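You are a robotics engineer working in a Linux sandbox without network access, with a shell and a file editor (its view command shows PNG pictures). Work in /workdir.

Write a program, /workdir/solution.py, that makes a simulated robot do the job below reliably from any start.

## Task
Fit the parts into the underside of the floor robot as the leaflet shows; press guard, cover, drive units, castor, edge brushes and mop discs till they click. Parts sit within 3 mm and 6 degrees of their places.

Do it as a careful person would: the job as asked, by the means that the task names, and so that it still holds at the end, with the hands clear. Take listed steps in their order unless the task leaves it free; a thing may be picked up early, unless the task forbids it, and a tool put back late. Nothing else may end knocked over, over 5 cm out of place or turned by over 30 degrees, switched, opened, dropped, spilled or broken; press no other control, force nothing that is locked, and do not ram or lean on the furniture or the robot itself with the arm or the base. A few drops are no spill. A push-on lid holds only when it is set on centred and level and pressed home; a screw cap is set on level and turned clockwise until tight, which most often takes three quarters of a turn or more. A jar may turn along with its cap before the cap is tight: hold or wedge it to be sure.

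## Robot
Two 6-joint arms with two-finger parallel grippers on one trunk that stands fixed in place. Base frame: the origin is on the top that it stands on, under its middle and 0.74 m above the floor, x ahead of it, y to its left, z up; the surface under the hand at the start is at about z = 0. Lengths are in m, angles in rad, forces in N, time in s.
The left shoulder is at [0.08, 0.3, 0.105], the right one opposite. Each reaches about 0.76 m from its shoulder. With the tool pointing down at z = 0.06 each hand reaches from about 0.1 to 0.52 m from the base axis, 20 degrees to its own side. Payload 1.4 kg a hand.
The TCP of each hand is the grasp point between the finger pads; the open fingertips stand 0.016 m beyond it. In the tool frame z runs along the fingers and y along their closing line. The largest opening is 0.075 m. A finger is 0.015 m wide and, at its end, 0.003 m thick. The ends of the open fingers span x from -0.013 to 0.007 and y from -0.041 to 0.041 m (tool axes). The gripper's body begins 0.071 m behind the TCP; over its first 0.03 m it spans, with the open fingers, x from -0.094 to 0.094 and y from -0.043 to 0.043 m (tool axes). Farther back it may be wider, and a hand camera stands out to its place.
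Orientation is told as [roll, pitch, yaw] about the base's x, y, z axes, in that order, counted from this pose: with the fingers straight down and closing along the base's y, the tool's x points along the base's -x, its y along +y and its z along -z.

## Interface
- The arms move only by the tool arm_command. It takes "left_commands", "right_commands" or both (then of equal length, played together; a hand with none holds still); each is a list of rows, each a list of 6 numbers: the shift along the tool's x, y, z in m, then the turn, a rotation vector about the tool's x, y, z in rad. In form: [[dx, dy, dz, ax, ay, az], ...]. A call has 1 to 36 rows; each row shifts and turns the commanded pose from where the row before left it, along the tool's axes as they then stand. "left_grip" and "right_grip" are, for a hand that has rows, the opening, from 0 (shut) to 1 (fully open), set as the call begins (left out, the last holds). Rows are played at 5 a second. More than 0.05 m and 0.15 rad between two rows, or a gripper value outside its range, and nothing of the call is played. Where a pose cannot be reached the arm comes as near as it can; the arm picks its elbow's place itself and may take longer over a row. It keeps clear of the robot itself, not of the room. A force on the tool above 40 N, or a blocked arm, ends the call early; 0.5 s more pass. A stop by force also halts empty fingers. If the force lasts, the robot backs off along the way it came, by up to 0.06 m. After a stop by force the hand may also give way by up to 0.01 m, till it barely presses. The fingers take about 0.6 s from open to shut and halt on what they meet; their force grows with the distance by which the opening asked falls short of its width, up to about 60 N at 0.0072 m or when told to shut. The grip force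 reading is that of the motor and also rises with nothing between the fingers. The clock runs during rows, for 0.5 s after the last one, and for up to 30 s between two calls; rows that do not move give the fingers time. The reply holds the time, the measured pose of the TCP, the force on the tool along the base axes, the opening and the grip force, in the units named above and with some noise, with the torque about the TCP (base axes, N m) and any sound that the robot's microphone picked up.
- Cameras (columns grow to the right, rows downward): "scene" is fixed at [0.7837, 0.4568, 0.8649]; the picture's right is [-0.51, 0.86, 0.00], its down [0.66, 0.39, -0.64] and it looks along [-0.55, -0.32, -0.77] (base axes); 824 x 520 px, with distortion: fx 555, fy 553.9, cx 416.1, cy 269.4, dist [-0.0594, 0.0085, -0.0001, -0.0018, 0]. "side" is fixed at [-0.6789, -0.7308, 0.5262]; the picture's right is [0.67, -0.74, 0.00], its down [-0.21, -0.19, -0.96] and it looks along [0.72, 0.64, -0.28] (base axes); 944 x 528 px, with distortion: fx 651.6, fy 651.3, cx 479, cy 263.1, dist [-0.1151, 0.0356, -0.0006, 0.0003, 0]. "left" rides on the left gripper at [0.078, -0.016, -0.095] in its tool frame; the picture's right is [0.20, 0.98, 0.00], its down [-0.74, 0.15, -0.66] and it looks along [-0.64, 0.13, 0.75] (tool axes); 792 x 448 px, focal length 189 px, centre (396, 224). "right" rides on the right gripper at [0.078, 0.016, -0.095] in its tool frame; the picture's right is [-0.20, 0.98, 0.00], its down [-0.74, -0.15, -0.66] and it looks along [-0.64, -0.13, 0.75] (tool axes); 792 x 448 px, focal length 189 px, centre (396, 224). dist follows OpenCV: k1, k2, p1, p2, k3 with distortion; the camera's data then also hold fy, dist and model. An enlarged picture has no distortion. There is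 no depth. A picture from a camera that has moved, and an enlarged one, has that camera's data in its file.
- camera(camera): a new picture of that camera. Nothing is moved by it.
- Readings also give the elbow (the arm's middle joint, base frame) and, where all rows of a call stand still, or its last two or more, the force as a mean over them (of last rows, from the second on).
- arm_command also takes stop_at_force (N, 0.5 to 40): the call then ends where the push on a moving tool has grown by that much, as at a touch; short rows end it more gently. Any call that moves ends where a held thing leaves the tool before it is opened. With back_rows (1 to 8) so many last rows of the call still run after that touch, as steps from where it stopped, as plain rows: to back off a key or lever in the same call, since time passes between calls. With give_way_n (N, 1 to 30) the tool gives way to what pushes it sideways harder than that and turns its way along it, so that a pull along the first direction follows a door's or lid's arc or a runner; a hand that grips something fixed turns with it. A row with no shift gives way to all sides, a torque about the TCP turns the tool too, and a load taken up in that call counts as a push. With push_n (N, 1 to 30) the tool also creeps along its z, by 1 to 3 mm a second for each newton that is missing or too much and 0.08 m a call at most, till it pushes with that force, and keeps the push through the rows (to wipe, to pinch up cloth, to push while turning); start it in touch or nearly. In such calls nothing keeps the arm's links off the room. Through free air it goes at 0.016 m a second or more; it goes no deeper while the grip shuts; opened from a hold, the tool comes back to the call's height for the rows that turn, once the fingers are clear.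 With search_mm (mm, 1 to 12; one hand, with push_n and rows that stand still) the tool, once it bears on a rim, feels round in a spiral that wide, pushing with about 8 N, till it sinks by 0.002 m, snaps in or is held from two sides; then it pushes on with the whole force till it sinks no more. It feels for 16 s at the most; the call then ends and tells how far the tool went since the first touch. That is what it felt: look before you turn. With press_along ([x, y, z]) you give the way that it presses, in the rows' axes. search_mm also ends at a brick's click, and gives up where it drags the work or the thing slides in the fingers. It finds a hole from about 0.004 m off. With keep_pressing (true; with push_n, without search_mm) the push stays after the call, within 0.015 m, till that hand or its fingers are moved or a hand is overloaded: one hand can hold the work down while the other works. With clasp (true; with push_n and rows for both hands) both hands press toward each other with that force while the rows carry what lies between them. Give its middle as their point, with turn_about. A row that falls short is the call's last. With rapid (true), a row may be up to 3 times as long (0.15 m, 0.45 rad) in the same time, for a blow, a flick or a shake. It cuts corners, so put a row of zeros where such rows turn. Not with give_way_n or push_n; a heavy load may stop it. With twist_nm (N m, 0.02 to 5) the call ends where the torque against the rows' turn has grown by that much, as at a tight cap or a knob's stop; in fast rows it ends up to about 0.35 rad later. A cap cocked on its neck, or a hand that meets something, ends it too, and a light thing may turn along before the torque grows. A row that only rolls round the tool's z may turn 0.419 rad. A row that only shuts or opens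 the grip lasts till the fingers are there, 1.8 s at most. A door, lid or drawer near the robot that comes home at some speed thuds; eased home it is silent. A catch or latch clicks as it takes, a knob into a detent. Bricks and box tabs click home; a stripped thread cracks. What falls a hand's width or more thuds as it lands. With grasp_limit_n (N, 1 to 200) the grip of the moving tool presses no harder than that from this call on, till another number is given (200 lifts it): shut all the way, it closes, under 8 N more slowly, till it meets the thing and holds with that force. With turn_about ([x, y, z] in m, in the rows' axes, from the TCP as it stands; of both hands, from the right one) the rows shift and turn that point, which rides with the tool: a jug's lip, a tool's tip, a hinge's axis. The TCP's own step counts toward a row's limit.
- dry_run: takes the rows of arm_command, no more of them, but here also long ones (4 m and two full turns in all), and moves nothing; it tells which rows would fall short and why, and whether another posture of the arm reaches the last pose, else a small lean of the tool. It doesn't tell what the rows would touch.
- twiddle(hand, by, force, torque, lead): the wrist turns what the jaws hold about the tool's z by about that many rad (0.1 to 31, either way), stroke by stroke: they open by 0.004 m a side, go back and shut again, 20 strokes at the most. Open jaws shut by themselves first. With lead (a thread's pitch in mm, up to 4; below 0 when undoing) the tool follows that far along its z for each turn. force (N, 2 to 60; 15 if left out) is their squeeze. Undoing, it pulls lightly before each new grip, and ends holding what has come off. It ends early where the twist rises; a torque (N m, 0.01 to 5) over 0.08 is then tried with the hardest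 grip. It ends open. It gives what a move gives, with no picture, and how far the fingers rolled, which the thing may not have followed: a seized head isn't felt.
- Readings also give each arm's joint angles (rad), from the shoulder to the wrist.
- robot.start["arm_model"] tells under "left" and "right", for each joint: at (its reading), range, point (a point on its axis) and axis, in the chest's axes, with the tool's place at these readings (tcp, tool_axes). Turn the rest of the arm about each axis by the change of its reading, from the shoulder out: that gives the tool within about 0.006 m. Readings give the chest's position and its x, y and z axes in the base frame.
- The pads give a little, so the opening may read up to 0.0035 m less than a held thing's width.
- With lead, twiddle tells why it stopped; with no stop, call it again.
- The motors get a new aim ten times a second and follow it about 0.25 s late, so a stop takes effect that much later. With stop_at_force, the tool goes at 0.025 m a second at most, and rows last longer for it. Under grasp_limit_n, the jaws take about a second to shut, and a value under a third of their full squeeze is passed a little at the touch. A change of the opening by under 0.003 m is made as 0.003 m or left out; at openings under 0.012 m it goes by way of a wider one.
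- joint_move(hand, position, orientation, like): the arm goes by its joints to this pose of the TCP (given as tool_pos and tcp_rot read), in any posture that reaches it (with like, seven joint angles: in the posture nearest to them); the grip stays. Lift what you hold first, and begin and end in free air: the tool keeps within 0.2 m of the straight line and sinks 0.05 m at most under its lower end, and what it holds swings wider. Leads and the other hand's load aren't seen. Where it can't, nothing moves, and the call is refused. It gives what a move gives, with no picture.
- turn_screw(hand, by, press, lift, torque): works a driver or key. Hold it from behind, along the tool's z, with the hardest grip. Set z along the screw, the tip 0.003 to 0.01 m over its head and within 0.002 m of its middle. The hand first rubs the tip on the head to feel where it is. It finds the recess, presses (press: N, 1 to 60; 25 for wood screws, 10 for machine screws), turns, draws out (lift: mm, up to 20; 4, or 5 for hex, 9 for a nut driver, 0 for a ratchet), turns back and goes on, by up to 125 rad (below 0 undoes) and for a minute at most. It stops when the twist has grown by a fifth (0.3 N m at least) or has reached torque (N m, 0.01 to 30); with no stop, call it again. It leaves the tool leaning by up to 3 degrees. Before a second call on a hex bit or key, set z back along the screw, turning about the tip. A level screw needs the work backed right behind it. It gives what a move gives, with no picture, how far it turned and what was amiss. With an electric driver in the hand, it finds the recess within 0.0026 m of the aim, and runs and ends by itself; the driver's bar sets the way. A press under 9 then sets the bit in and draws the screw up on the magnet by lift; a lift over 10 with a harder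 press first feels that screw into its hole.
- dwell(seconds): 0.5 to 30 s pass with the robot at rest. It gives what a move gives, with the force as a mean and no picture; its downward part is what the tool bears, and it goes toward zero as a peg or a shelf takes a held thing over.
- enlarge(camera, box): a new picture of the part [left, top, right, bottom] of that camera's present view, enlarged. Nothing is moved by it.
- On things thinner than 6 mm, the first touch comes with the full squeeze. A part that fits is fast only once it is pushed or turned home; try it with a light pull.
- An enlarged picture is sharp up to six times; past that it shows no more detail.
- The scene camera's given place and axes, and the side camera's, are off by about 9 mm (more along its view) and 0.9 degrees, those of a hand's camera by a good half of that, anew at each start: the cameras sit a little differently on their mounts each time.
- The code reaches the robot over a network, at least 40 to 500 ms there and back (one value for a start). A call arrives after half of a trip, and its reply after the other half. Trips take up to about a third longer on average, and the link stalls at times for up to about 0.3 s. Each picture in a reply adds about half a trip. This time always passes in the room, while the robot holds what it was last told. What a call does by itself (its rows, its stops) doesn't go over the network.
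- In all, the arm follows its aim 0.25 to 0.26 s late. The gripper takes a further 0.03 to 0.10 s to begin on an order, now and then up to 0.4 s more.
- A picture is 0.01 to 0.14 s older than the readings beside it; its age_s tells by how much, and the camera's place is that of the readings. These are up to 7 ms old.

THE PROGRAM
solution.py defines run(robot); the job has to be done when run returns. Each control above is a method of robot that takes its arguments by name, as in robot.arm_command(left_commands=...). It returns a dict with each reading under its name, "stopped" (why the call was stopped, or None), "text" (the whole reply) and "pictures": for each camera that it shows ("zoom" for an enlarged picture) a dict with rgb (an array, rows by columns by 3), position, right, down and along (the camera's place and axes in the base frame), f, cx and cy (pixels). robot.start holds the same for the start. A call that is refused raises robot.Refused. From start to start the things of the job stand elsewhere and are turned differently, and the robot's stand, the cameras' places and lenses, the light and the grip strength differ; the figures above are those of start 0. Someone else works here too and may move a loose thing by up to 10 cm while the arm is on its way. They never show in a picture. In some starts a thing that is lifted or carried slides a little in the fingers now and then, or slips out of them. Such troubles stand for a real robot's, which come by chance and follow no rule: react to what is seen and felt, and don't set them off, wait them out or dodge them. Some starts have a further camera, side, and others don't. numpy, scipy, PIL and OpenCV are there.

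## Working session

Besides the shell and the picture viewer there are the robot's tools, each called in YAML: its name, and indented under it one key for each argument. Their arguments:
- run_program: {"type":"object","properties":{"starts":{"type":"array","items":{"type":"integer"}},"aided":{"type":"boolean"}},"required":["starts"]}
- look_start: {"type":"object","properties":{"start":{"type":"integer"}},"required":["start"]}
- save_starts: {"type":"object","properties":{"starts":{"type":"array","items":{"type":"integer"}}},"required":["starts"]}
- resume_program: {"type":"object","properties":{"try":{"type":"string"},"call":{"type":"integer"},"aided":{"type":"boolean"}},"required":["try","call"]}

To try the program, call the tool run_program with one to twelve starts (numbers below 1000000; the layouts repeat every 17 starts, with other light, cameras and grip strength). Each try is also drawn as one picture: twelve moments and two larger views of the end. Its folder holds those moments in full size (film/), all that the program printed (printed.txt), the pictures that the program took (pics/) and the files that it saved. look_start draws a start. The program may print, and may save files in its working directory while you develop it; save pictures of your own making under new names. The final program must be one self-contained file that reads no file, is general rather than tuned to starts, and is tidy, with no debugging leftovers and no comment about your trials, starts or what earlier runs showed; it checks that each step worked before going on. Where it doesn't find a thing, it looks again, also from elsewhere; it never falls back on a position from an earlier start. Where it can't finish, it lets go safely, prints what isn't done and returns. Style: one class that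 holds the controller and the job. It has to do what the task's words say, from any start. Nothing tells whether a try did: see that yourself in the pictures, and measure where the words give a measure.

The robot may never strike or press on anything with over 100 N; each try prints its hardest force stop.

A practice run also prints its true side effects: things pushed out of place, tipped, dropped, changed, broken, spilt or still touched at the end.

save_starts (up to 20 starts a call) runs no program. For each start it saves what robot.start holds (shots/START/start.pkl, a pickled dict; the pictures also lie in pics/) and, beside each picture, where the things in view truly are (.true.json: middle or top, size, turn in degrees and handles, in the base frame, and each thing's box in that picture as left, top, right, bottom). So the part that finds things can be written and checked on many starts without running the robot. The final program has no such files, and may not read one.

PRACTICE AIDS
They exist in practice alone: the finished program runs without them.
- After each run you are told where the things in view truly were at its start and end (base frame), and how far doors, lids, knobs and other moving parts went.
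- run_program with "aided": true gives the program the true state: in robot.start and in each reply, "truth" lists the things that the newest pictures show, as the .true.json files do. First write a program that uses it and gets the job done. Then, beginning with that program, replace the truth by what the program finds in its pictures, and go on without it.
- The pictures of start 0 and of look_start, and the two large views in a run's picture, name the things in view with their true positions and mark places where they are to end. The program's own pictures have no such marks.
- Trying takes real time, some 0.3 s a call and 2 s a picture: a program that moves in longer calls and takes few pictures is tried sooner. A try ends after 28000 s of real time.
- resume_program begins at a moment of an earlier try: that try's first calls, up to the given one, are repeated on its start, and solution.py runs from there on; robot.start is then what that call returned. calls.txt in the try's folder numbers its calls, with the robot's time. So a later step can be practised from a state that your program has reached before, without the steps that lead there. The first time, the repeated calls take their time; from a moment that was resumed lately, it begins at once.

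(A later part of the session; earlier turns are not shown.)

View /workdir/tmp/m.png

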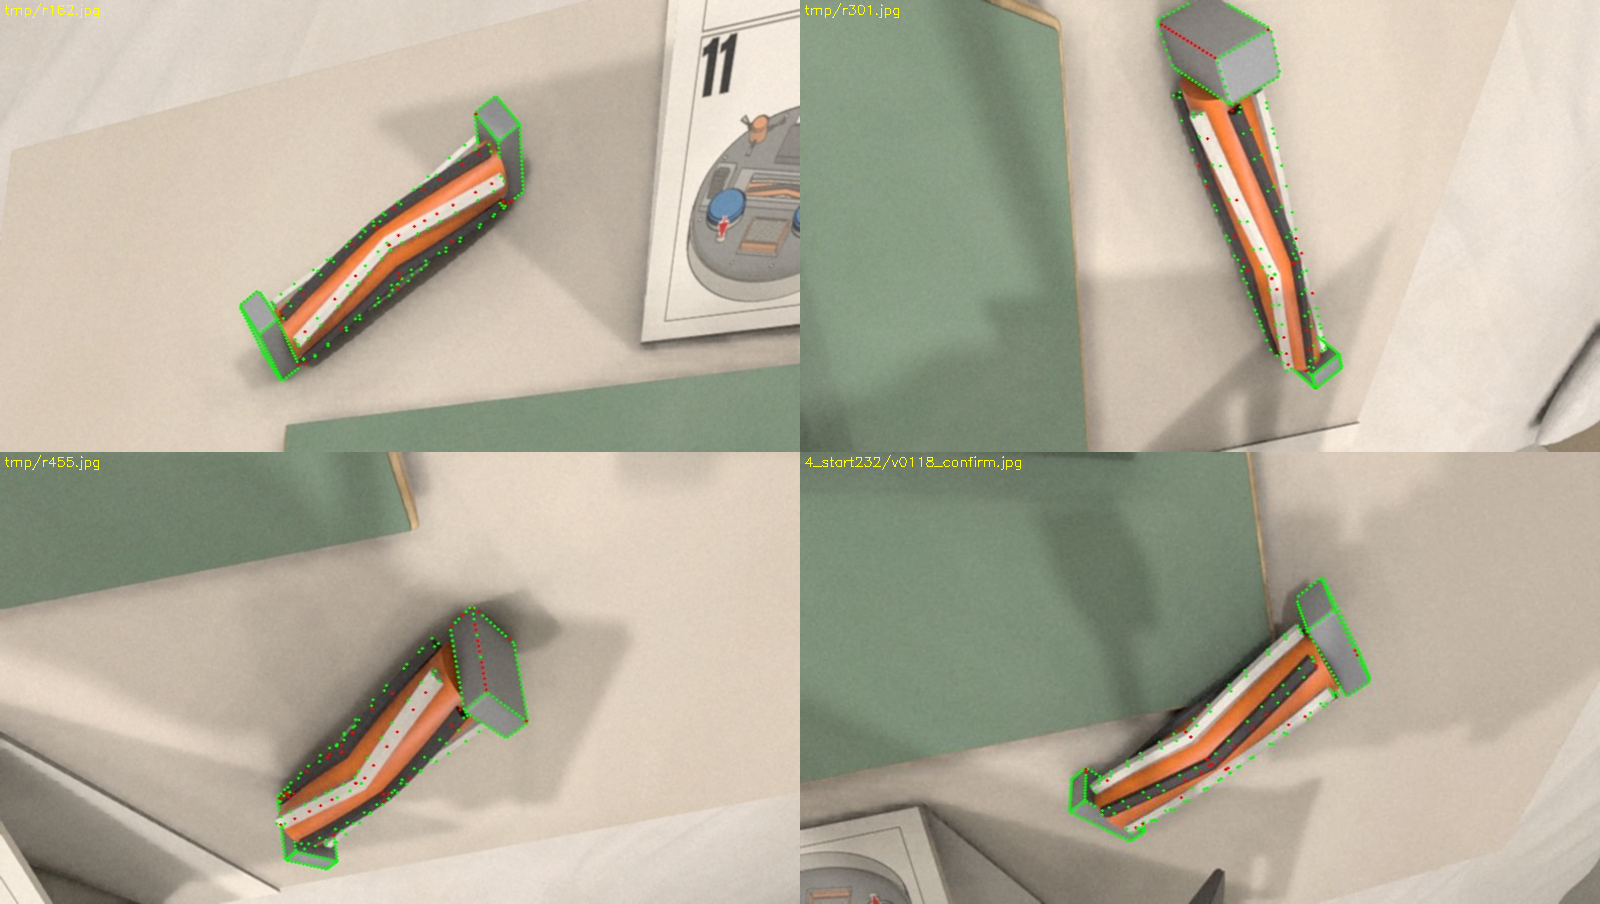

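```bash
cd /workdir; cat dev/src/j_plan*; cat dev/src/g_control*
```

```text
    # -------------------------------------------------------- planning

    def rested(self, part, slant=0.14):
        """The pose of a loose part, put right by what it lies on unless it slants more than that."""
        model, place = part.kind.model, part.pose
        levels = self.ground(carry(place, part.kind.corners))
        if np.ptp(levels) == 0:
            up = place[:3, :3] @ unit(place[2, :3] * (np.abs(place[2, :3]) > slant))
            place = nudge(place, np.r_[0, 0, 0, cross(up, Z_AXIS)], model.centre)
        sinks = carry(place, model.corners)[:, 2].min() - levels
        sink = sinks[np.abs(sinks).argmin()]
        return raised(place, -sink) if abs(sink) < 7 * MM else part.pose

    def stands(self, part):
        """Free level places where the part can be set down to be taken anew."""
        kind = part.kind
        stances = resting(kind, np.eye(4), np.arange(0, 2 * np.pi / kind.turns - 0.01, np.pi / 9))
        if kind.lying is not None and tilt_of(part.pose) > 0.8:
            stances = np.concatenate([stances, resting(kind, kind.lying, np.arange(12) * np.pi / 6)])
        spots = np.array(list(product(np.arange(0.12, 0.49, 0.03), np.arange(-0.48, 0.49, 0.04), [0])))
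        places = (pose(position=spots)[:, None] @ stances).reshape(-1, 4, 4)
        beyond = (np.abs(carry(inverse(self.board), carry(places, kind.corners))[..., :2]) - BOARD_HALF).max(-1)
        on_board = beyond.max(1) < -8 * MM
        places[on_board, 2, 3] += BOARD_HEIGHT
        places = places[on_board | (beyond.min(1) > 15 * MM) & (np.abs(places[:, 1, 3]) < 0.38)]
        things = [body for body in self.obstacles(without=part) if body.half[0] < 0.3]
        corners = carry(places, np.vstack([kind.corners, (kind.corners + kind.model.centre) / 2]))
        corners[..., 2] = 20 * MM
        return places[clearances(corners, 0.0, things).min(1) >= 20 * MM]

    def hold_costs(self, arm, tools, spare):
        """How awkward these tool poses are; infinite where they leave the joints less than spare."""
        costs = np.full(tools.shape[:-2], np.inf)
        likely = (tools[..., 2, 2] < -0.5) & (norm(carry(tools, WRIST) - [0.06, 0.3 * arm.side, 0.105]) < 0.61)
        if likely.any():
            tools = tools[likely]
            slack = np.minimum(*(solve(arm, raised(tools, height))[1] for height in (0, HOVER)))
            slack -= np.broadcast_to(spare, costs.shape)[likely]
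            lean = np.arccos(-np.clip(tools[:, 2, 2], -1, 1))
            strain = 0.4 * np.exp(-np.abs(slack) / 0.06) + 0.6 * np.exp(-np.abs(slack) / 0.025)
            costs[likely] = np.where(slack > 0, 1.2 * lean ** 2 + strain, np.inf)
            for tool in (tool for hand, tool in self.mishaps if hand is arm):
                costs[likely] += 0.7 * np.exp(-np.sum(((tools - tool) * [2.5, 2.5, 2.5, 30]) ** 2, (1, 2)))
        return costs

    def cramp(self, arm, tools, openings, bulks, wanted=2.0):
        """What the lack of room costs at tool poses and on the way up; infinite where the hand does not fit.

        openings: the least and the widest for each pose. wanted: the room (mm) that the fingers should have.
        """
        q = solve(arm, pose(position=np.multiply.outer([0, 0, 0.4, 1], HOVER * upward(tools))) @ tools)[0]
        bulks = bulks + arm_bulks(self.other(arm), self.other(arm).rest)
        balls = arm_balls(arm, q, np.reshape(openings, (2, -1))[[0, 1, 1, 0]])
        gaps = clearances(*balls, bulks, 16 * MM).min(0) / MM
        fingers, body = (part.min(-1) for part in np.split(gaps, [2 * len(FINGER_BALLS)], -1))
        crowding = np.maximum(0.0, 16 - body_gap(arm, q[[0, -1]]).min(0) / MM)
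        costs = 0.3 * np.maximum(0.0, wanted - fingers) + 0.05 * (16 - body)
        costs += 0.012 * crowding ** 2 + np.maximum(0.0, crowding - 15)
        lack = np.maximum(0.0, -np.minimum(fingers + 1, body - 4))
        return np.where(lack < 4, costs + lack + np.minimum(lack, 1.0), np.inf)

    def last_resorts(self, part):
        """The best few rough grips that an arm can take on the part as it lies."""
        rough, out = rough_grips(part.kind, part.pose[2, :3]), []
        tools = part.pose @ rough.poses
        for arm in self.arms:
            costs = self.hold_costs(arm, tools, 0.04) + rough.costs
            for width in np.unique(rough.widths[np.isfinite(costs)]):
                best = np.flatnonzero(np.isfinite(costs) & (rough.widths == width))
                best = best[np.argsort(costs[best])[:2500]]
                wide = min(width + 24 * MM, FULL_OPENING)
                extra = np.maximum(self.cramp(arm, tools[best], (width, width), self.obstacles(without=part), 5.0),
                                   self.cramp(arm, tools[best], (wide, wide), self.obstacles(), 5.0))
                for k in np.argsort(costs[best] + extra)[:min(3, np.isfinite(extra).sum())]:
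                    cost = rough.costs[best[k]] + extra[k]
                    out.append(grip_of(rough.poses[best[k]], width, 12 * MM, cost, snug=rough.snug[best[k]]))
        return out

    def first_carry(self, part, seats, stands, grips, holder):
        """The first of the fewest, easiest carries that bring the part to one of the seats, if any."""
        kind, bulks = part.kind, self.obstacles(without=part)
        places = np.array([part.pose, *(raised(self.deck @ seat, kind.release) for seat in seats), *stands])
        seat_rows = np.arange(1, 1 + len(seats))
        holds = spins(kind)[:, None] @ np.array([grip.pose for grip in grips])
        spare = np.where(np.arange(len(places)) > len(seats), 0.08, 0.03)
        costs = np.concatenate([[self.hold_costs(arm, places[some, None, None] @ holds, spare[some, None, None])
                                 for arm in self.arms]
                                for some in np.array_split(np.arange(len(places)), len(places) // 200 + 1)], 1)
        costs += [grip.cost for grip in grips]
        costs[:, seat_rows] = np.where([grip.seats for grip in grips], 1.5 * costs[:, seat_rows], np.inf)
        openings = np.tile([(grip.width, grip.opening - 4 * MM) for grip in grips], (len(places), 1, 1))
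        openings[seat_rows, :, 1] = np.minimum(openings[seat_rows, :, 0] + 6 * MM, FULL_OPENING)
        checked, batch = np.zeros(costs.shape, bool), 40
        if holder is not None:
            costs[:, 0], checked[:, 0] = np.inf, True
            costs[int(holder is self.arms[1]), 0, 0, -1] = 0.0
        while True:
            (lain, held), (to_lie, to_hold) = carrying(costs, [0]), carrying(costs, seat_rows)
            totals = costs + 0.5 + np.minimum(lain + to_hold, held + to_lie)
            if np.isinf(totals.min()):
                return None
            if checked[totals < totals.min() + 1e-6].all():
                break
            for number, arm in enumerate(self.arms):
                fresh = np.flatnonzero(~checked[number] & (totals[number] < totals.min() + batch / 400))
                fresh = fresh[np.argsort(totals[number].flat[fresh])[:batch]]
                place, way, grip = np.unravel_index(fresh, costs.shape[1:])
                if len(fresh):
                    checked[number, place, way, grip] = True
                    costs[number, place, way, grip] += self.cramp(
                        arm, places[place] @ holds[way, grip], openings[place, grip].T, bulks)
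            batch = min(2 * batch, 2000)
        number, taken, grip = np.unravel_index((costs + to_hold)[:, 0].argmin(), costs[:, 0].shape)
        place, way = np.unravel_index((costs + to_lie)[number, :, :, grip].argmin(), costs.shape[1:3])
        return Record(part=part, arm=self.arms[number], grip=grips[grip], total=totals.min(),
                      start=part.pose @ spins(kind)[taken], way=spins(kind)[way], stand=places[place],
                      seat=seats[place - 1] if place in seat_rows else None)

    def plan(self, part, seats, holder, held):
        """The next carry of a part, if any: straight to a seat, else by way of a stand, else in a rough grip."""
        grips = part.kind.grips + list(held)
        move = self.first_carry(part, seats, (), grips, holder)
        if move is None or move.total > 2.3:
            stands = self.stands(part)
            move = self.first_carry(part, seats, stands, grips, holder)
            if holder is None and (move is None or move.total > 4.5):
                move = self.first_carry(part, seats, stands, grips + self.last_resorts(part), holder)
        return move

    def best_move(self, parts, seats, holder=None, held=()):
        """The easiest next carry of any of the parts."""
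        moves = [self.plan(part, seats, holder, held) for part in parts]
        return min(filter(None, moves), key=lambda move: move.total, default=None)

    def plan_press(self, part, seat):
        """The arm, its tool pose on the deck and the point of the tool that press on a part's top."""
        kind, options = part.kind, []
        turns = (seat @ spins(kind)[:, None] @ np.array([g.pose for g in kind.grips if g.seats])).reshape(-1, 4, 4)
        tips = np.outer(np.tanh(-turns[:, 2, 0] / 0.1), [5 * MM, 0, 0]) + [0, 0, 16 * MM]
        tools = pose(turns[:, :3, :3], carry(seat, [0, 0, kind.height])) @ pose(position=-tips)
        for arm in self.arms:
            slack = np.minimum(*(solve(arm, raised(self.deck @ tools, height))[1] for height in (0, HOVER)))
            costs = np.arccos(np.clip(-tools[:, 2, 2], -1, 1)) + np.exp(-slack / 0.08) + 0.2 * (norm(arm.q - arm.rest) < 0.15)
            options += [(cost, arm, tool, tip) for cost, tool, tip, spare in zip(costs, tools, tips, slack) if spare > 0.02]
        bulks = self.obstacles(without=part)
        for _, arm, tool, tip in sorted(options, key=lambda option: option[0]):
            if self.cramp(arm, self.deck @ tool[None], (kind.span, kind.span), bulks)[0] < 2:
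                return arm, tool, tip
        raise RuntimeError(f"no arm can press on the {kind.name}")


# ---------------------------------------------------------------- the controller and the job

FRICTION = np.array([5.0, 13.0, 17.0, 11.0, 13.0, 12.0]) * 1e-3
STIFFNESS = np.array([80.0, 80.0, 80.0, 10.0, 10.0, 10.0])
SQUEEZE, TOUCH = 45.0, 8.0
HOVER = 45 * MM
FINGERTIPS = np.array([(-6, 0, 16), (6, 0, 16)]) * MM
PRESSES = (8, 12, 16, 20, 24, 28, 32, 36)
SEEN, SURE, TRUSTED = 0.3, 0.56, 0.66


class Assembler:
    """Drives both arms and fits the parts. A step that fails raises RuntimeError."""

    def __init__(self, robot):
        self.robot = robot
        self.kinds = part_kinds()
        self.deck_model = deck_shape()
        self.deck = self.board = self.leaflet = None
        self.stand = np.eye(4)
        self.parts = [Record(kind=kind, pose=None, last=None, seat=None, clicked=False, presses=0)
                      for kind in self.kinds for _ in kind.seats]
        self.clicked = False
        self.venture, self.mishaps = None, []
        self.random = np.random.default_rng(1)
        self.arms = [self.make_arm(name, side) for name, side in (("left", 1.0), ("right", -1.0))]

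    # -------------------------------------------------------- moving

    def make_arm(self, name, side):
        start = self.robot.start
        arm = Record(name=name, side=side, errors=np.zeros(len(ERROR_SIGMAS)), covariance=np.diag(ERROR_SIGMAS ** 2),
                     sightings=[], balance=None, part=None, held=None, width=0.0, origin=None,
                     adrift=True, stopped=None, balks=0)
        self.read(arm, start)
        arm.aim = arm.q
        arm.given_mount = inverse(links(side, arm.q)[-1]) @ camera_pose(start["pictures"][name])
        arm.rest = np.array([-0.85, -0.35, 1.6, 1.25, np.pi / 2, 0.0])
        q = self.random.uniform([-1.7, -0.9, 0.6, -0.2, 0.7, -1.9], [1.7, 1.2, 2.5, 1.45, 2.45, 1.9], (12000, 6))
        tools = links(side, q)[-1]
        q = q[(tools[:, 2, 2] < -0.55) & (tools[:, 2, 3] > 0.1) & (tools[:, 2, 3] < 0.3)]
        arm.postures = q[body_gap(arm, q) > 15 * MM]
        return arm

    def read(self, arm, reply):
        turn = Rotation.from_euler("xyz", reply[arm.name + "_tcp_rot"]).as_matrix()
        arm.q = joint_angles(arm.side, pose(turn @ TOOL_DOWN, reply[arm.name + "_tool_pos"]))[0]
        arm.opening = reply[arm.name + "_opening"]
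        arm.push = reply[arm.name + "_wrist_force"][2]
        self.listen(reply)

    def listen(self, reply):
        heard = reply["text"].lower().partition("heard:")[2]
        self.clicked |= "snap" in heard or "click" in heard

    def play(self, arm, aims, opening=None, **options):
        """Commands the joints through the aims, one a row. False if the arm was stopped or fell short."""
        aims = np.clip(np.atleast_2d(aims), *within_limits(0.035 * (arm.balks % 4)))
        if opening is not None:
            options[arm.name + "_grip"] = float(np.clip(opening / FULL_OPENING, 0, 1))
        while True:
            steps = np.diff(np.vstack([arm.aim, aims]), axis=0)
            rows = rows_through(links(arm.side, arm.aim)[-1], links(arm.side, aims)[-1])
            long = np.flatnonzero((norm(rows[:, :3]) > 0.048) | (norm(rows[:, 3:]) > 0.145))
            if not len(long):
                break
            aims = np.insert(aims, long, aims[long] - steps[long] / 2, axis=0)
        for first in range(0, len(rows), 36):
            reply = self.robot.arm_command(**{arm.name + "_commands": rows[first:first + 36].tolist()}, **options)
            self.read(arm, reply)
            arm.aim, arm.stopped = aims[:first + 36][-1], reply["stopped"]
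            if arm.stopped or "out of reach" in reply["text"]:
                arm.aim, arm.adrift = arm.q, True
                arm.balks += "at its end" in reply["text"]
                return False
        arm.balks = 0
        return True

    def anchor(self, arm):
        """Makes the commanded pose known again after a call that changed it by itself."""
        tool = links(arm.side, arm.q)[-1]
        angles = Rotation.from_matrix(tool[:3, :3] @ TOOL_DOWN).as_euler("xyz")
        try:
            reply = self.robot.joint_move(hand=arm.name, position=tool[:3, 3].tolist(), orientation=angles.tolist(),
                                          like=np.insert(arm.q, 2, 0.0).tolist())
        except self.robot.Refused:
            return
        arm.aim, arm.adrift = arm.q, bool(reply["stopped"])
        self.read(arm, reply)

    def set_grip(self, arm, opening, **options):
        self.play(arm, np.tile(arm.aim, (4, 1)), opening, **options)

    def glide(self, arm, tool, step=6 * MM, lead=1.0):
        """Moves in a straight line, each joint's aim leading it by its friction."""
        start = true_tool(arm, arm.q)
        way = gap(start, tool)
        count = int(max(norm(way[:3]) / step, norm(way[3:]) / (8 * step))) + 2
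        shares = np.sin(np.arange(count + 1) / count * np.pi / 2) ** 2
        path = solve(arm, nudge(start, np.outer(shares, way)))[0]
        rates = np.diff(path, axis=0) / np.diff(shares)[:, None]
        aims = path[1:] + lead * FRICTION * np.sign(rates) * (np.abs(rates) > 0.002)
        return self.play(arm, np.vstack([aims, aims[-1]]))

    def settle(self, arm, tool, tolerance=0.9 * MM, tries=5, pivot=np.zeros(3)):
        """Works off what is left of a move with those joints that are worth breaking loose."""
        subsets = np.array(list(product((0.0, 1.0), repeat=6)))
        weights = np.r_[1, 1, 0.7, 0.08, 0.08, 0.08]
        for attempt in range(tries + 1):
            now = true_tool(arm, arm.q)
            miss = gap(now, tool, pivot) * weights
            if norm(miss) < tolerance or attempt == tries or arm.push > TOUCH:
                break
            effect = gap(now, true_tool(arm, arm.q + 1e-6 * np.eye(6)), pivot).T * weights[:, None] / 1e-6
            usable = effect.T * subsets[..., None]
            moves = (np.linalg.inv(usable @ np.swapaxes(usable, 1, 2) + 0.015 ** 2 * np.eye(6)) @ usable) @ miss
            scatter = np.maximum(0.0015 + 0.02 * np.abs(moves), 0.005 - np.abs(moves)) * subsets * norm(effect.T)
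            move = moves[np.argmin(norm(miss - moves @ effect.T) ** 2 + norm(scatter) ** 2)]
            if not move.any():
                break
            way, lead = np.sign(move), arm.aim - arm.q
            aim = arm.q + np.where(way != 0, move + way * np.clip(lead * way, FRICTION, 2 * FRICTION + 0.01), 0.6 * lead)
            self.play(arm, [(arm.aim + aim) / 2, aim, aim])
        return norm(miss)

    def reach(self, arm, tool, **options):
        self.glide(arm, tool)
        return self.settle(arm, tool, **options)

    def lift(self, arm, height=HOVER):
        tool = true_tool(arm, arm.q)
        self.glide(arm, shift(*height * upward(tool)) @ tool, lead=1.4)

    def levers(self, arm, point):
        """How a point of the tool rises with each joint."""
        return gap(true_tool(arm, arm.q), true_tool(arm, arm.q + 1e-6 * np.eye(6)), point)[:, 2] / 1e-6

    def dip(self, arm, depth, point):
        """Sinks a little by the shoulder alone, which hardly moves the tool sideways."""
        turns = np.linspace(0, -depth / self.levers(arm, point)[1], 5) + FRICTION[1]
        self.play(arm, (arm.q + arm.aim) / 2 * (np.arange(6) != 1) + np.outer(arm.q[1] + turns, np.arange(6) == 1))

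    def bear_down(self, arm, point, forces, until):
        """Presses straight down with a point of the tool, by growing forces, until a condition holds."""
        base, levers = arm.q, self.levers(arm, point)
        for force in forces:
            aim = base - levers * force / STIFFNESS - FRICTION * np.tanh(levers / 0.03)
            if until() or not self.play(arm, [(arm.aim + aim) / 2, aim, aim]) or arm.push > 36:
                break
        done = until()
        self.relax(arm)
        return done

    def relax(self, arm):
        self.play(arm, np.linspace(arm.aim, arm.q, 4)[1:])

    # -------------------------------------------------------- keeping clear

    def obstacles(self, arm=None, without=None):
        bulks = placed(STAND_BULKS, self.stand)
        if self.deck is not None:
            bulks += placed(DECK_BULKS, self.deck)
        if self.board is None:
            bulks.append(bulk(1000, 3000, 0, 400, x=1020))
        else:
            bulks += placed([bulk(780, 320, 0, 12)], self.board)
            bulks += placed([bulk(424, 292, -130, 0, y=145)], self.leaflet @ LEANING)
        for part in self.parts:
            if part is not without and part.pose is not None:
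                bulks += placed(part.kind.bulks, part.pose)
        if arm and any(part.pose is None for part in self.parts):
            bulks.append(bulk(3000, 3000, 0, 90 if self.deck is None else 65))
        if arm:
            bulks += arm_bulks(self.other(arm), self.other(arm).q)
        return bulks

    def other(self, arm):
        return self.arms[arm is self.arms[0]]

    def room(self, arm, q, bulks):
        """The least gap between the arm, with what it holds, and anything else."""
        load = () if arm.part is None else np.pad(carry(arm.held, arm.part.kind.corners), ((0, 0), (0, 1)))
        return clearances(*arm_balls(arm, q, arm.opening, load), bulks).min(-1)

    def waypoints(self, arm, ends):
        """Postures above and around both ends of a way, and some high ones between them."""
        steps = self.random.normal(np.r_[0.07 * Z_AXIS, 0, 0, 0], [0.035] * 3 + [0.2] * 3, (24, 6))
        steps[:3] = np.outer((0.03, 0.07, 0.12), np.r_[Z_AXIS, 0, 0, 0])
        near = solve(arm, nudge(true_tool(arm, ends)[:, None], steps))[0].reshape(-1, 6)
        high = arm.postures[links(arm.side, arm.postures)[-1][:, 2, 3] > 0.2]
        detours = high[np.argsort(norm(high - ends[0]) + norm(high - ends[1]))[:60:5]]
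        return np.vstack([np.clip(near, *within_limits(0.05)), detours])

    def route(self, arm, goal):
        """Joint angles to pass through on a short way to goal that keeps well clear of everything."""
        bulks, ends = self.obstacles(arm, arm.part), np.array([arm.q, goal])
        spots, allowed = true_tool(arm, ends)[:, :3, 3], self.room(arm, ends, bulks) - 3 * MM

        def tolls(q):
            away, room = norm(true_tool(arm, q)[:, None, :3, 3] - spots), self.room(arm, q, bulks)
            wanted = np.minimum((allowed + 0.25 * away).min(1), 24 * MM)
            least = np.minimum((allowed + 0.02 * away).min(1), 6 * MM)
            crowding = np.maximum(wanted - room, 0) + np.maximum(wanted - 8 * MM - body_gap(arm, q), 0)
            return np.where(room < least, np.inf, 0.2 * crowding / MM)

        nodes = np.vstack([ends, self.waypoints(arm, ends)])
        lengths = norm((nodes[:, None] - nodes) * [2, 2, 2, 1, 1, 0.5]) + 0.15
        costs, checked = lengths + np.maximum.outer(*[tolls(nodes)] * 2), np.eye(len(nodes), dtype=bool)
        for left in range(250, -1, -1):
            following = dijkstra(np.where(checked | bool(left), costs, np.inf), indices=1, return_predecessors=True)[1]
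            if following[0] < 0:
                break
            path = [0]
            while path[-1] != 1:
                path.append(following[path[-1]])
            legs = [(a, b) for a, b in zip(path, path[1:]) if not checked[a, b]]
            if not legs:
                return nodes[path[1:]]
            for a, b in legs:
                q = np.linspace(nodes[a], nodes[b], 4 + int(norm(nodes[b] - nodes[a]) / 0.05))
                costs[a, b] = costs[b, a] = lengths[a, b] + tolls(q).max()
                checked[a, b] = checked[b, a] = True
        raise RuntimeError(f"the {arm.name} arm has no free way")

    def sweep(self, arm, goal):
        """Turns the joints smoothly to these angles. False if the arm fell short of them."""
        if arm.adrift and self.room(arm, arm.q, self.obstacles(arm, arm.part)) > 8 * MM:
            self.anchor(arm)
        tools = links(arm.side, np.linspace(arm.q, goal, 9))[-1]
        steps = gap(tools[:-1], tools[1:])
        count = int(8 * max(norm(steps[:, :3]).max() / 0.028, norm(steps[:, 3:]).max() / 0.085)) + 2
        shares = np.sin(np.r_[1:count + 1, count] / count * np.pi / 2) ** 2
        lead = 0.8 * FRICTION * np.tanh((goal - arm.q) / 0.01)
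        self.play(arm, arm.q + np.outer(shares, goal - arm.q) + lead)
        if arm.stopped:
            raise RuntimeError(f"the {arm.name} arm was stopped on its way")
        lag = np.abs(arm.q - goal).max()
        arm.adrift |= lag > 0.035
        return lag < 0.08

    def travel(self, arm, goal, opening=None):
        """Goes by a free way to these joint angles."""
        goal = np.clip(goal, *JOINT_LIMITS)
        if not any(all(self.sweep(arm, node) for node in self.route(arm, goal)) for _ in range(3)):
            raise RuntimeError(f"the {arm.name} arm does not get where it should")
        if opening is not None and abs(opening - arm.opening) > 2 * MM:
            self.set_grip(arm, opening)

    def take_over(self, arm):
        """Sends the other arm out of the way."""
        other = self.other(arm)
        if norm(other.q - other.rest) > 0.15:
            self.travel(other, other.rest)
        other.adrift = True
```

```bash
cd /workdir; cat dev/src/e_arm*; cat dev/plantest.py
```

```text
# ---------------------------------------------------------------- arms

JOINT_LIMITS = np.array([[-2.583, -1.535, 0.035, -1.535, 0.035, -2.059],
                         [3.019, 2.059, 3.054, 1.535, 3.106, 2.059]])
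WRIST = np.array([-0.044, 0.0, -0.1663])
FULL_OPENING = 75 * MM
UPPER_ARM, FOREARM, KINK = 0.264, np.hypot(0.245, 0.06), np.arctan2(0.06, 0.245)
ERROR_SIGMAS = np.r_[0.04, 0.02, 0.02, 0.04, 0.04, 0.04,    # joint zeros
                     0.03, 0.03, 0.012,                     # place of the shoulder
                     [0.004] * 3, [0.007] * 3,              # camera mount
                     [0.008] * 3]                           # sag of the three pitch joints


def within_limits(margin):
    return JOINT_LIMITS + [[margin], [-margin]]


def links(side, q):
    """Poses of the six links and of the tool, for one or many sets of joint angles."""
    offsets = [(0.06, 0.3 * side, 0), (0.02, 0, 0.105), (0, 0, UPPER_ARM), (-0.06, 0, 0.245), (0, 0, 0.074), (0, 0, 0)]
    axes = [-side * Z_AXIS, Y_AXIS, Y_AXIS, Y_AXIS, -side * X_AXIS, Y_AXIS]
    frames, frame = [], np.eye(4)
    for angle, offset, axis in zip(np.moveaxis(q, -1, 0), offsets, axes):
        frame = frame @ shift(*offset) @ spin(angle, axis)
        frames.append(frame)
    return frames + [frame @ spin(side * np.pi / 2, X_AXIS) @ shift(*-WRIST)]


def joint_angles(side, tools):
    """Elbow-up joint angles for tool poses, and how far they are from any limit (rad)."""
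    x, y, z = np.moveaxis(carry(tools, WRIST) - [0.06, 0.3 * side, 0.105], -1, 0)
    heading = np.arctan2(y, x)
    local = spin(-heading)[..., :3, :3] @ tools[..., :3, :3]
    yaw = np.arccos(np.clip(-side * local[..., 1, 2], -1, 1))
    pitch = np.arctan2(local[..., 0, 2], local[..., 2, 2]) % (2 * np.pi)
    normal = np.stack([np.cos(pitch), 0 * pitch, -np.sin(pitch)], -1)
    roll = np.arctan2(side * np.sum(normal * local[..., 1], -1), np.sum(normal * local[..., 0], -1))
    out, up = np.hypot(x, y) - 0.02 - 0.074 * np.sin(pitch), z - 0.074 * np.cos(pitch)
    stretch = (out ** 2 + up ** 2 - UPPER_ARM ** 2 - FOREARM ** 2) / (2 * UPPER_ARM * FOREARM)
    bend = np.arccos(np.clip(stretch, -1, 1))
    shoulder = np.arctan2(out, up) - np.arctan2(FOREARM * np.sin(bend), UPPER_ARM + FOREARM * np.cos(bend))
    q = np.stack([-side * heading, shoulder, bend + KINK, pitch - shoulder - bend - KINK, yaw, roll], -1)
    slack = np.minimum(q - JOINT_LIMITS[0], JOINT_LIMITS[1] - q).min(-1)
    return q, np.minimum(slack, np.minimum((bend - 0.35) / 3, np.sin(yaw) - 0.3))


def bending(q, errors):
    """How far the true joint angles are from the read ones."""
    fore = q[..., 1] + q[..., 2] - KINK
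    levers = np.stack([np.sin(q[..., 1]), np.sin(fore), np.sin(fore + KINK + q[..., 3])], -1)
    torques = np.cumsum(levers[..., ::-1] * [0.3, 0.5, 0.7], -1)[..., ::-1]
    return errors[:6] + np.insert(torques * errors[15:], [0, 3, 3], 0.0, axis=-1)


def true_links(arm, q, errors=None):
    errors = arm.errors if errors is None else errors
    return [shift(*errors[6:9]) @ frame for frame in links(arm.side, q + bending(q, errors))]


def true_tool(arm, q):
    return true_links(arm, q)[-1]


def mount(arm, errors=None):
    """The camera's pose in the tool's axes."""
    errors = arm.errors if errors is None else errors
    return nudge(arm.given_mount, errors[9:15])


def true_camera(arm, q, errors=None):
    return true_links(arm, q, errors)[-1] @ mount(arm, errors)


def solve(arm, tools):
    """The joint readings at which the tool truly has these poses, and their slack."""
    bent, slack = joint_angles(arm.side, shift(*-arm.errors[6:9]) @ tools)
    q = bent - bending(bent - bending(bent, arm.errors), arm.errors)
    return q, np.minimum(slack, np.minimum(q - JOINT_LIMITS[0], JOINT_LIMITS[1] - q).min(-1))


def camera_jacobian(arm, q, point):
    """How a point that is fixed to the camera moves and turns with the arm's errors."""
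    camera = true_camera(arm, q)
    pivot = carry(inverse(camera), point)
    return np.stack([gap(camera, true_camera(arm, q, arm.errors + step), pivot) / 1e-6
                     for step in 1e-6 * np.eye(len(arm.errors))], 1)


def calibrate(arm):
    """Fits the arm's errors to the camera poses that its pictures gave."""
    readings = np.array([s.q for s in arm.sightings])
    cameras = np.array([s.camera for s in arm.sightings])
    weights = np.array([s.weight for s in arm.sightings])

    def misfit(errors):
        steps = (weights @ gap(cameras, true_camera(arm, readings, errors))[..., None])[..., 0]
        return np.r_[(steps / (1 + (norm(steps)[:, None] / 4) ** 2) ** 0.25).ravel(), errors / ERROR_SIGMAS]

    best = least_squares(misfit, arm.errors, x_scale=ERROR_SIGMAS)
    arm.errors, arm.covariance = best.x, np.linalg.inv(best.jac.T @ best.jac)


def rows_through(start, poses):
    """Rows for arm_command that lead from start through the poses."""
    steps = inverse(np.concatenate([[start], poses[:-1]])) @ poses
    return np.c_[steps[:, :3, 3], rotvec(steps[:, :3, :3])]


# ---------------------------------------------------------------- room for the arms

def bulk(length, width, low, high, x=0.0, y=0.0, rounded=0.0):
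    """An obstacle (in mm): a box whose upright edges may be rounded."""
    return Record(pose=shift(x * MM, y * MM, (low + high) / 2 * MM), rounded=rounded * MM,
                  half=np.array([length, width, high - low]) * MM / 2)


def drum(radius, low, high, x=0.0, y=0.0):
    return bulk(2 * radius, 2 * radius, low, high, x, y, radius)


def placed(bulks, place):
    return [Record(pose=place @ b.pose, half=b.half, rounded=b.rounded) for b in bulks]


def distance(points, body):
    local = np.abs((points - body.pose[:3, 3]) @ body.pose[:3, :3]) - body.half
    flat = local[:, :2] + body.rounded
    outside = np.c_[norm(np.maximum(flat, 0)) + np.minimum(flat.max(1), 0) - body.rounded, local[:, 2]]
    return norm(np.maximum(outside, 0)) + np.minimum(outside.max(1), 0)


def clearances(centres, radii, bulks, enough=0.03):
    """For each ball, the gap to the table or the nearest obstacle, up to what is enough."""
    points, radii = centres.reshape(-1, 3), np.broadcast_to(radii, centres.shape[:-1]).ravel()
    gaps = np.minimum(points[:, 2] - radii, enough)
    x, y, z = np.ascontiguousarray(points.T)
    reach = radii + enough
    for body in bulks:
        middle, size = body.pose[:3, 3], np.abs(body.pose[:3, :3]) @ body.half
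        near = np.flatnonzero(z - reach < middle[2] + size[2])
        for along, axis in ((y, 1), (x, 0)):
            near = near[np.abs(along[near] - middle[axis]) < size[axis] + reach[near]]
        gaps[near] = np.minimum(gaps[near], distance(points[near], body) - radii[near])
    return gaps.reshape(centres.shape[:-1])


def finger_balls():
    """Balls (x, y, z, radius) that fill a finger whose inner face is y = 0."""
    balls = []
    for z, count in ((14.5, 3), (10, 3), (4, 3), (-3, 3), (-11, 4), (-21, 4), (-33, 4), (-47, 4), (-58, 4)):
        radius = np.interp(z, [-50, -12, 16], [12.5, 4, 1.4])
        back = np.interp(z, [-60, -38, -10, 12, 16], [-88, -50, -26, -7, -5.5])
        balls += [(x, radius, z, radius) for x in np.linspace(back + radius, 5.5 - radius, count)]
    return np.array(balls) * MM


FINGER_BALLS = finger_balls()
PALM_BALLS = MM * np.array(
    [(x, y, -93, 22) for x in (-72, -44, -16) for y in (-21, 21)]
    + [(x, y, -77, 6) for x in (-88, 0) for y in (-40, 0, 40)]
    + [(-44, 0, -128, 35), (-44, 0, -166, 38), (15, 0, -130, 14), (45, 0, -119, 14)])
LINK_BALLS = {1: [(0, 0, z, 42) for z in (190, 264)], 2: [(-60, 0, z, 38) for z in (40, 110, 180, 245)],
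              3: [(-40, 0, 74, 45), (-65, 0, 74, 38)]}


def arm_balls(arm, q, opening, load=()):
    """Centres and radii of balls that fill the arm; the fingers come first, then the load."""
    frames = true_links(arm, q)
    jaw = pose(position=np.multiply.outer(opening / 2, Y_AXIS))
    hand = np.vstack([np.reshape(load, (-1, 4)), PALM_BALLS,
                      np.r_[arm.given_mount[:3, 3] + [7 * MM, 0, -9 * MM], 19 * MM]])
    groups = [(frames[-1] @ np.diag([1, side, 1, 1]) @ jaw, FINGER_BALLS) for side in (1, -1)]
    groups += [(frames[-1], hand)] + [(frames[k], np.array(balls) * MM) for k, balls in LINK_BALLS.items()]
    return (np.concatenate([carry(frame, balls[:, :3]) for frame, balls in groups], -2),
            np.concatenate([balls[:, 3] for _, balls in groups]))


def body_gap(arm, q):
    """About how far the hand is from where the robot stops it short of the trunk or of its own arm."""
    nominal = Record(**{**vars(arm), "errors": 0 * arm.errors})
    centres, radii = arm_balls(nominal, q, 50 * MM)
    margins = np.r_[[29] * 2 * len(FINGER_BALLS), [0] * len(PALM_BALLS), 17] * MM
    hand = centres[..., :len(margins), :]
    base = placed([bulk(22, 166, 0, 42), drum(39, 0, 144)], shift(0.06, 0.3 * arm.side))
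    gaps = [distance(hand.reshape(-1, 3), body) for body in base + TRUNK_BULKS]
    gaps.append(distance(carry(inverse(links(arm.side, q)[1]), hand).reshape(-1, 3), drum(25, 0, 264)))
    return (np.min(gaps, 0).reshape(hand.shape[:-1]) - radii[:len(margins)] - margins).min(-1)


def arm_bulks(arm, q):
    """The arm as obstacles for the other one, which the robot keeps well away from it."""
    centres, radii = arm_balls(arm, q, FULL_OPENING)
    centres = np.vstack([centres, carry(true_links(arm, q)[1], np.outer((0.06, 0.125), Z_AXIS))])
    return [placed([drum(r + 18, -r - 18, r + 18)], shift(*centre))[0]
            for centre, r in zip(centres, np.r_[radii / MM, 42, 42]) if r > 12]
from aid import *
import sys
def setup(n):
    J=Assembler(Fake(n)); ts=all_truth(n); J.deck=true_deck(ts); adopt(J,ts)
    for t in ts:
        if 'leaflet' in t['name']: J.leaflet=shift(*t['centre'][:2])@spin(np.radians(t['yaw']))@shift(y=-.096)
    for a in J.arms: a.q=a.rest
    return J
def why(J,part):
    k=part.kind; bulks=J.obstacles(without=part); out=[]
    for a in J.arms:
        tools=part.pose@spins(k)[:,None]@np.array([g.pose for g in k.grips]); tools=tools.reshape(-1,4,4)
        sl=np.minimum(*(solve(a,raised(tools,h))[1] for h in (0,HOVER))); ok=np.flatnonzero((sl>0)&(tools[:,2,2]<-.3))
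        rs=[(-min(9,J.cramp(a,tools[i][None],[min(k.grips[i%len(k.grips)].width+e,.075) for e in (0,.012)],bulks)[0])/1e3,i) for i in ok]
        rs.sort(reverse=True)
        out.append(f'{a.name} maxslack {np.nanmax(sl):.2f} n {len(ok)} '+str([(round(r*1e3),round(np.degrees(np.arccos(-tools[i,2,2]))),round(float(sl[i]),2)) for r,i in rs[:3]]))
    return out
if __name__=='__main__':
  for n in map(int,sys.argv[1:]):
    J=setup(n); line=[]; worst=[]; t0=time.time()
    for k in J.kinds:
        cnt=0
        while True:
            loose=[p for p in J.parts if p.kind is k and p.seat is None]
            if not loose: break
            taken=[p.seat[:3,3] for p in J.parts if p.kind is k and p.seat is not None]; seats=[s for s in k.seats if all(norm(s[:3,3]-t)>MM for t in taken)]
            try:
                m=J.best_move(loose,seats); cnt+=1
                if m is None: raise RuntimeError('none')
                worst.append(solve(m.arm,m.stand@m.way@m.grip.pose)[1] if m.seat is not None else 9)
                if cnt>10: raise RuntimeError('loop')
                if m.grip.cost>.5: print('  rough',n,k.name,m.arm.name,'w',round(m.grip.width*1e3),fgap(gap(k.grips[0].pose,m.grip.pose,PINCH*Z_AXIS)),round(m.grip.cost,1),'tooltilt',round(180-np.degrees(tilt_of(m.start@m.grip.pose))),'to',fmt(m.stand))
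                if m.seat is None: m.part.pose=m.stand@m.way
                else: m.part.seat=m.seat@m.way; m.part.pose=J.deck@m.part.seat
            except RuntimeError as e:
                p=loose[0]; p.pose=p.last if p.pose is None else p.pose; print('  FAIL',n,k.name,(p.pose[:3,3]*1e3).round(),round(np.degrees(tilt_of(p.pose))),*why(J,p)); p.seat=seats[0]; p.pose=J.deck@p.seat
        line.append(str(cnt))
    print(n,' '.join(line),round(time.time()-t0),'s',np.sort(worst)[:3],flush=True)
```

```bash
cd /workdir; grep -n "lying\b" dev/src/* dev/*.py | grep -v '"""' | head -20; sed -n '/^def shape/,/^def outline/p' dev/src/b_shapes* | head -60; grep -m3 -A3 "grasp_limit" runs/034_start221/log.txt | cut -c1-200; cat dev/stub_full.py; cat dev/ed.py
```

```text
dev/src/f_parts.py:49:def part_kind(name, model, bulks, holds, seats, mouth, turns=2, clicks=False, lying=None, rolls=False, span=5,
dev/src/f_parts.py:53:    turns: how many ways round it fits. lying: the turn that lays it on its side. rolls: all its sides look alike.
dev/src/f_parts.py:60:    sides = [np.eye(4)] + [spin(np.pi)] * (turns == 1) + [lying] * (lying is not None) + [UPENDED] * rolls
dev/src/f_parts.py:63:                  lying=lying, rolls=rolls, sides=sides, span=span * MM, height=model.high[2],
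dev/src/f_parts.py:80:                  [(0, 68, -24)], 0, span=15, lying=LYING, rolls=True),
dev/src/f_parts.py:86:                  [(108 * side, -4, -24) for side in pair], 0, clicks=True, lying=ALONG_X),
dev/src/f_parts.py:89:                  [(0, 116, -24)], 0, turns=24, clicks=True, lying=LYING),
dev/src/f_parts.py:158:    lying = np.where(np.isin(np.arange(costs.shape[1]), ends), 0.0, np.inf)[:, None, None]
dev/src/f_parts.py:161:        held = (best + lying).min(1, keepdims=True)
dev/src/f_parts.py:162:        lying = np.minimum(lying, (best + held).min((0, 3))[..., None])
dev/src/f_parts.py:163:    return lying, held
dev/src/j_plan.py:19:        if kind.lying is not None and tilt_of(part.pose) > 0.8:
dev/src/j_plan.py:20:            stances = np.concatenate([stances, resting(kind, kind.lying, np.arange(12) * np.pi / 6)])
dev/aid.py:7:    if t['tilt']>60: R=R@kind.lying
def shape(*pieces):
    """One model out of solids, wires and patches."""
    empty = {**wire(oblong(1, 1)), **patch(np.zeros(3), NONE), "corners": np.zeros((0, 3))}
    model = Record(**{key: np.concatenate([value[:0]] + [p[key] for p in pieces if key in p])
                      for key, value in empty.items()})
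    model.hulls = [p["hull"] for p in pieces if "hull" in p]
    owners = np.where(["hull" in p for p in pieces], np.cumsum(["hull" in p for p in pieces]) - 1, -1)
    model.owners = np.repeat(owners, [len(p.get("points", ())) for p in pieces])
    cloud = np.concatenate([model.corners, model.points])
    model.low, model.high = cloud.min(0), cloud.max(0)
    model.centre = (model.low + model.high) / 2
    model.radius = norm(cloud - model.centre).max()
    return model


def hidden(points, eye, hulls, place=np.eye(4), owners=-1):
    """Which points a viewer at eye cannot see because of convex bodies that stand at place."""
    back = inverse(place)
    points, eye = carry(back, points), carry(back, eye)
    out = np.zeros(len(points), bool)
    sight = unit(eye - points)
    for number, (planes, offsets, corners) in enumerate(hulls):
        middle = corners.mean(0)
        near = norm(cross(middle - points, sight)) < norm(corners - middle).max()
        near = np.flatnonzero(near & (owners != number))
        if len(near):
            room = offsets - 0.25 * MM - points[near] @ planes.T
            rate = sight[near] @ planes.T
            reach = room / np.where(np.abs(rate) < 1e-9, 1e-9, rate)
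            enter = np.where(rate <= -1e-9, reach, 0.0).max(1)
            leave = np.where(rate > -1e-9, reach, np.inf).min(1)
            out[near] |= enter < np.minimum(leave, norm(eye - points[near]))
    return out


def outline(model, eye):
135 arm_command left_commands=4 grasp_limit_n=45.0 left_grip=0.0 z 37.4 F [0.2, 0.6, 3.0] op 0.0294 42.2  
136 arm_command left_commands=10 z 76.2 F [-1.3, 0.3, -1.5] op 0.0294 41.2  
137 enlarge camera=left box=[158  17 698 322]  
    part q 0.54 c 0.44 e 0.81 s 0.67 n 221 [ 0.1 -0.8 -0.5 -0.2  0.5  0.1] [0.43, 0.44]
--
171 arm_command left_commands=4 grasp_limit_n=45.0 left_grip=0.0 z 29.6 F [-0.6, -0.1, 3.3] op 0.0482 41.1  
172 arm_command left_commands=10 z 71.7 F [-0.2, -0.3, -1.0] op 0.0482 41.1  
173 enlarge camera=left box=[151   0 709 316]  
    part q 0.74 c 0.65 e 0.93 s 0.88 n 212 [-0.1 -0.5 -0.4 -0.3 -0.3 -0.1] [0.69, 0.69]
--
214 arm_command left_commands=4 grasp_limit_n=45.0 left_grip=0.0 z 46.2 F [0.4, 0.5, 1.6] op 0.0365 43.2  
215 arm_command left_commands=10 z 87.9 F [-0.1, 0.6, -3.0] op 0.0365 43.4  
216 enlarge camera=left box=[265 126 552 288]  
    part q 0.76 c 0.66 e 0.94 s 0.86 n 79 [ 0.4 -0.1 -0.2  0.  -0.2 -0.1] [0.71, 0.71]
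import sys; sys.path.insert(0,'/workdir/dev')
from aid import *
def run(robot):
    t0=time.time(); J=Assembler(Tap(robot)); J.run(); print('real',round(time.time()-t0))
def sub(f,a,b,n=1):
    f='/workdir/dev/'+f
    s=open(f).read(); assert s.count(a)>=1,(f,a); open(f,'w').write(s.replace(a,b) if n==0 else s.replace(a,b,n))
def cut(f,a,b,new):
    """replace from the start of a up to (not including) b; b=None: to the end"""
    f='/workdir/dev/'+f
    s=open(f).read(); i=s.index(a); j=len(s) if b is None else s.index(b,i+1); open(f,'w').write(s[:i]+new+s[j:])
```

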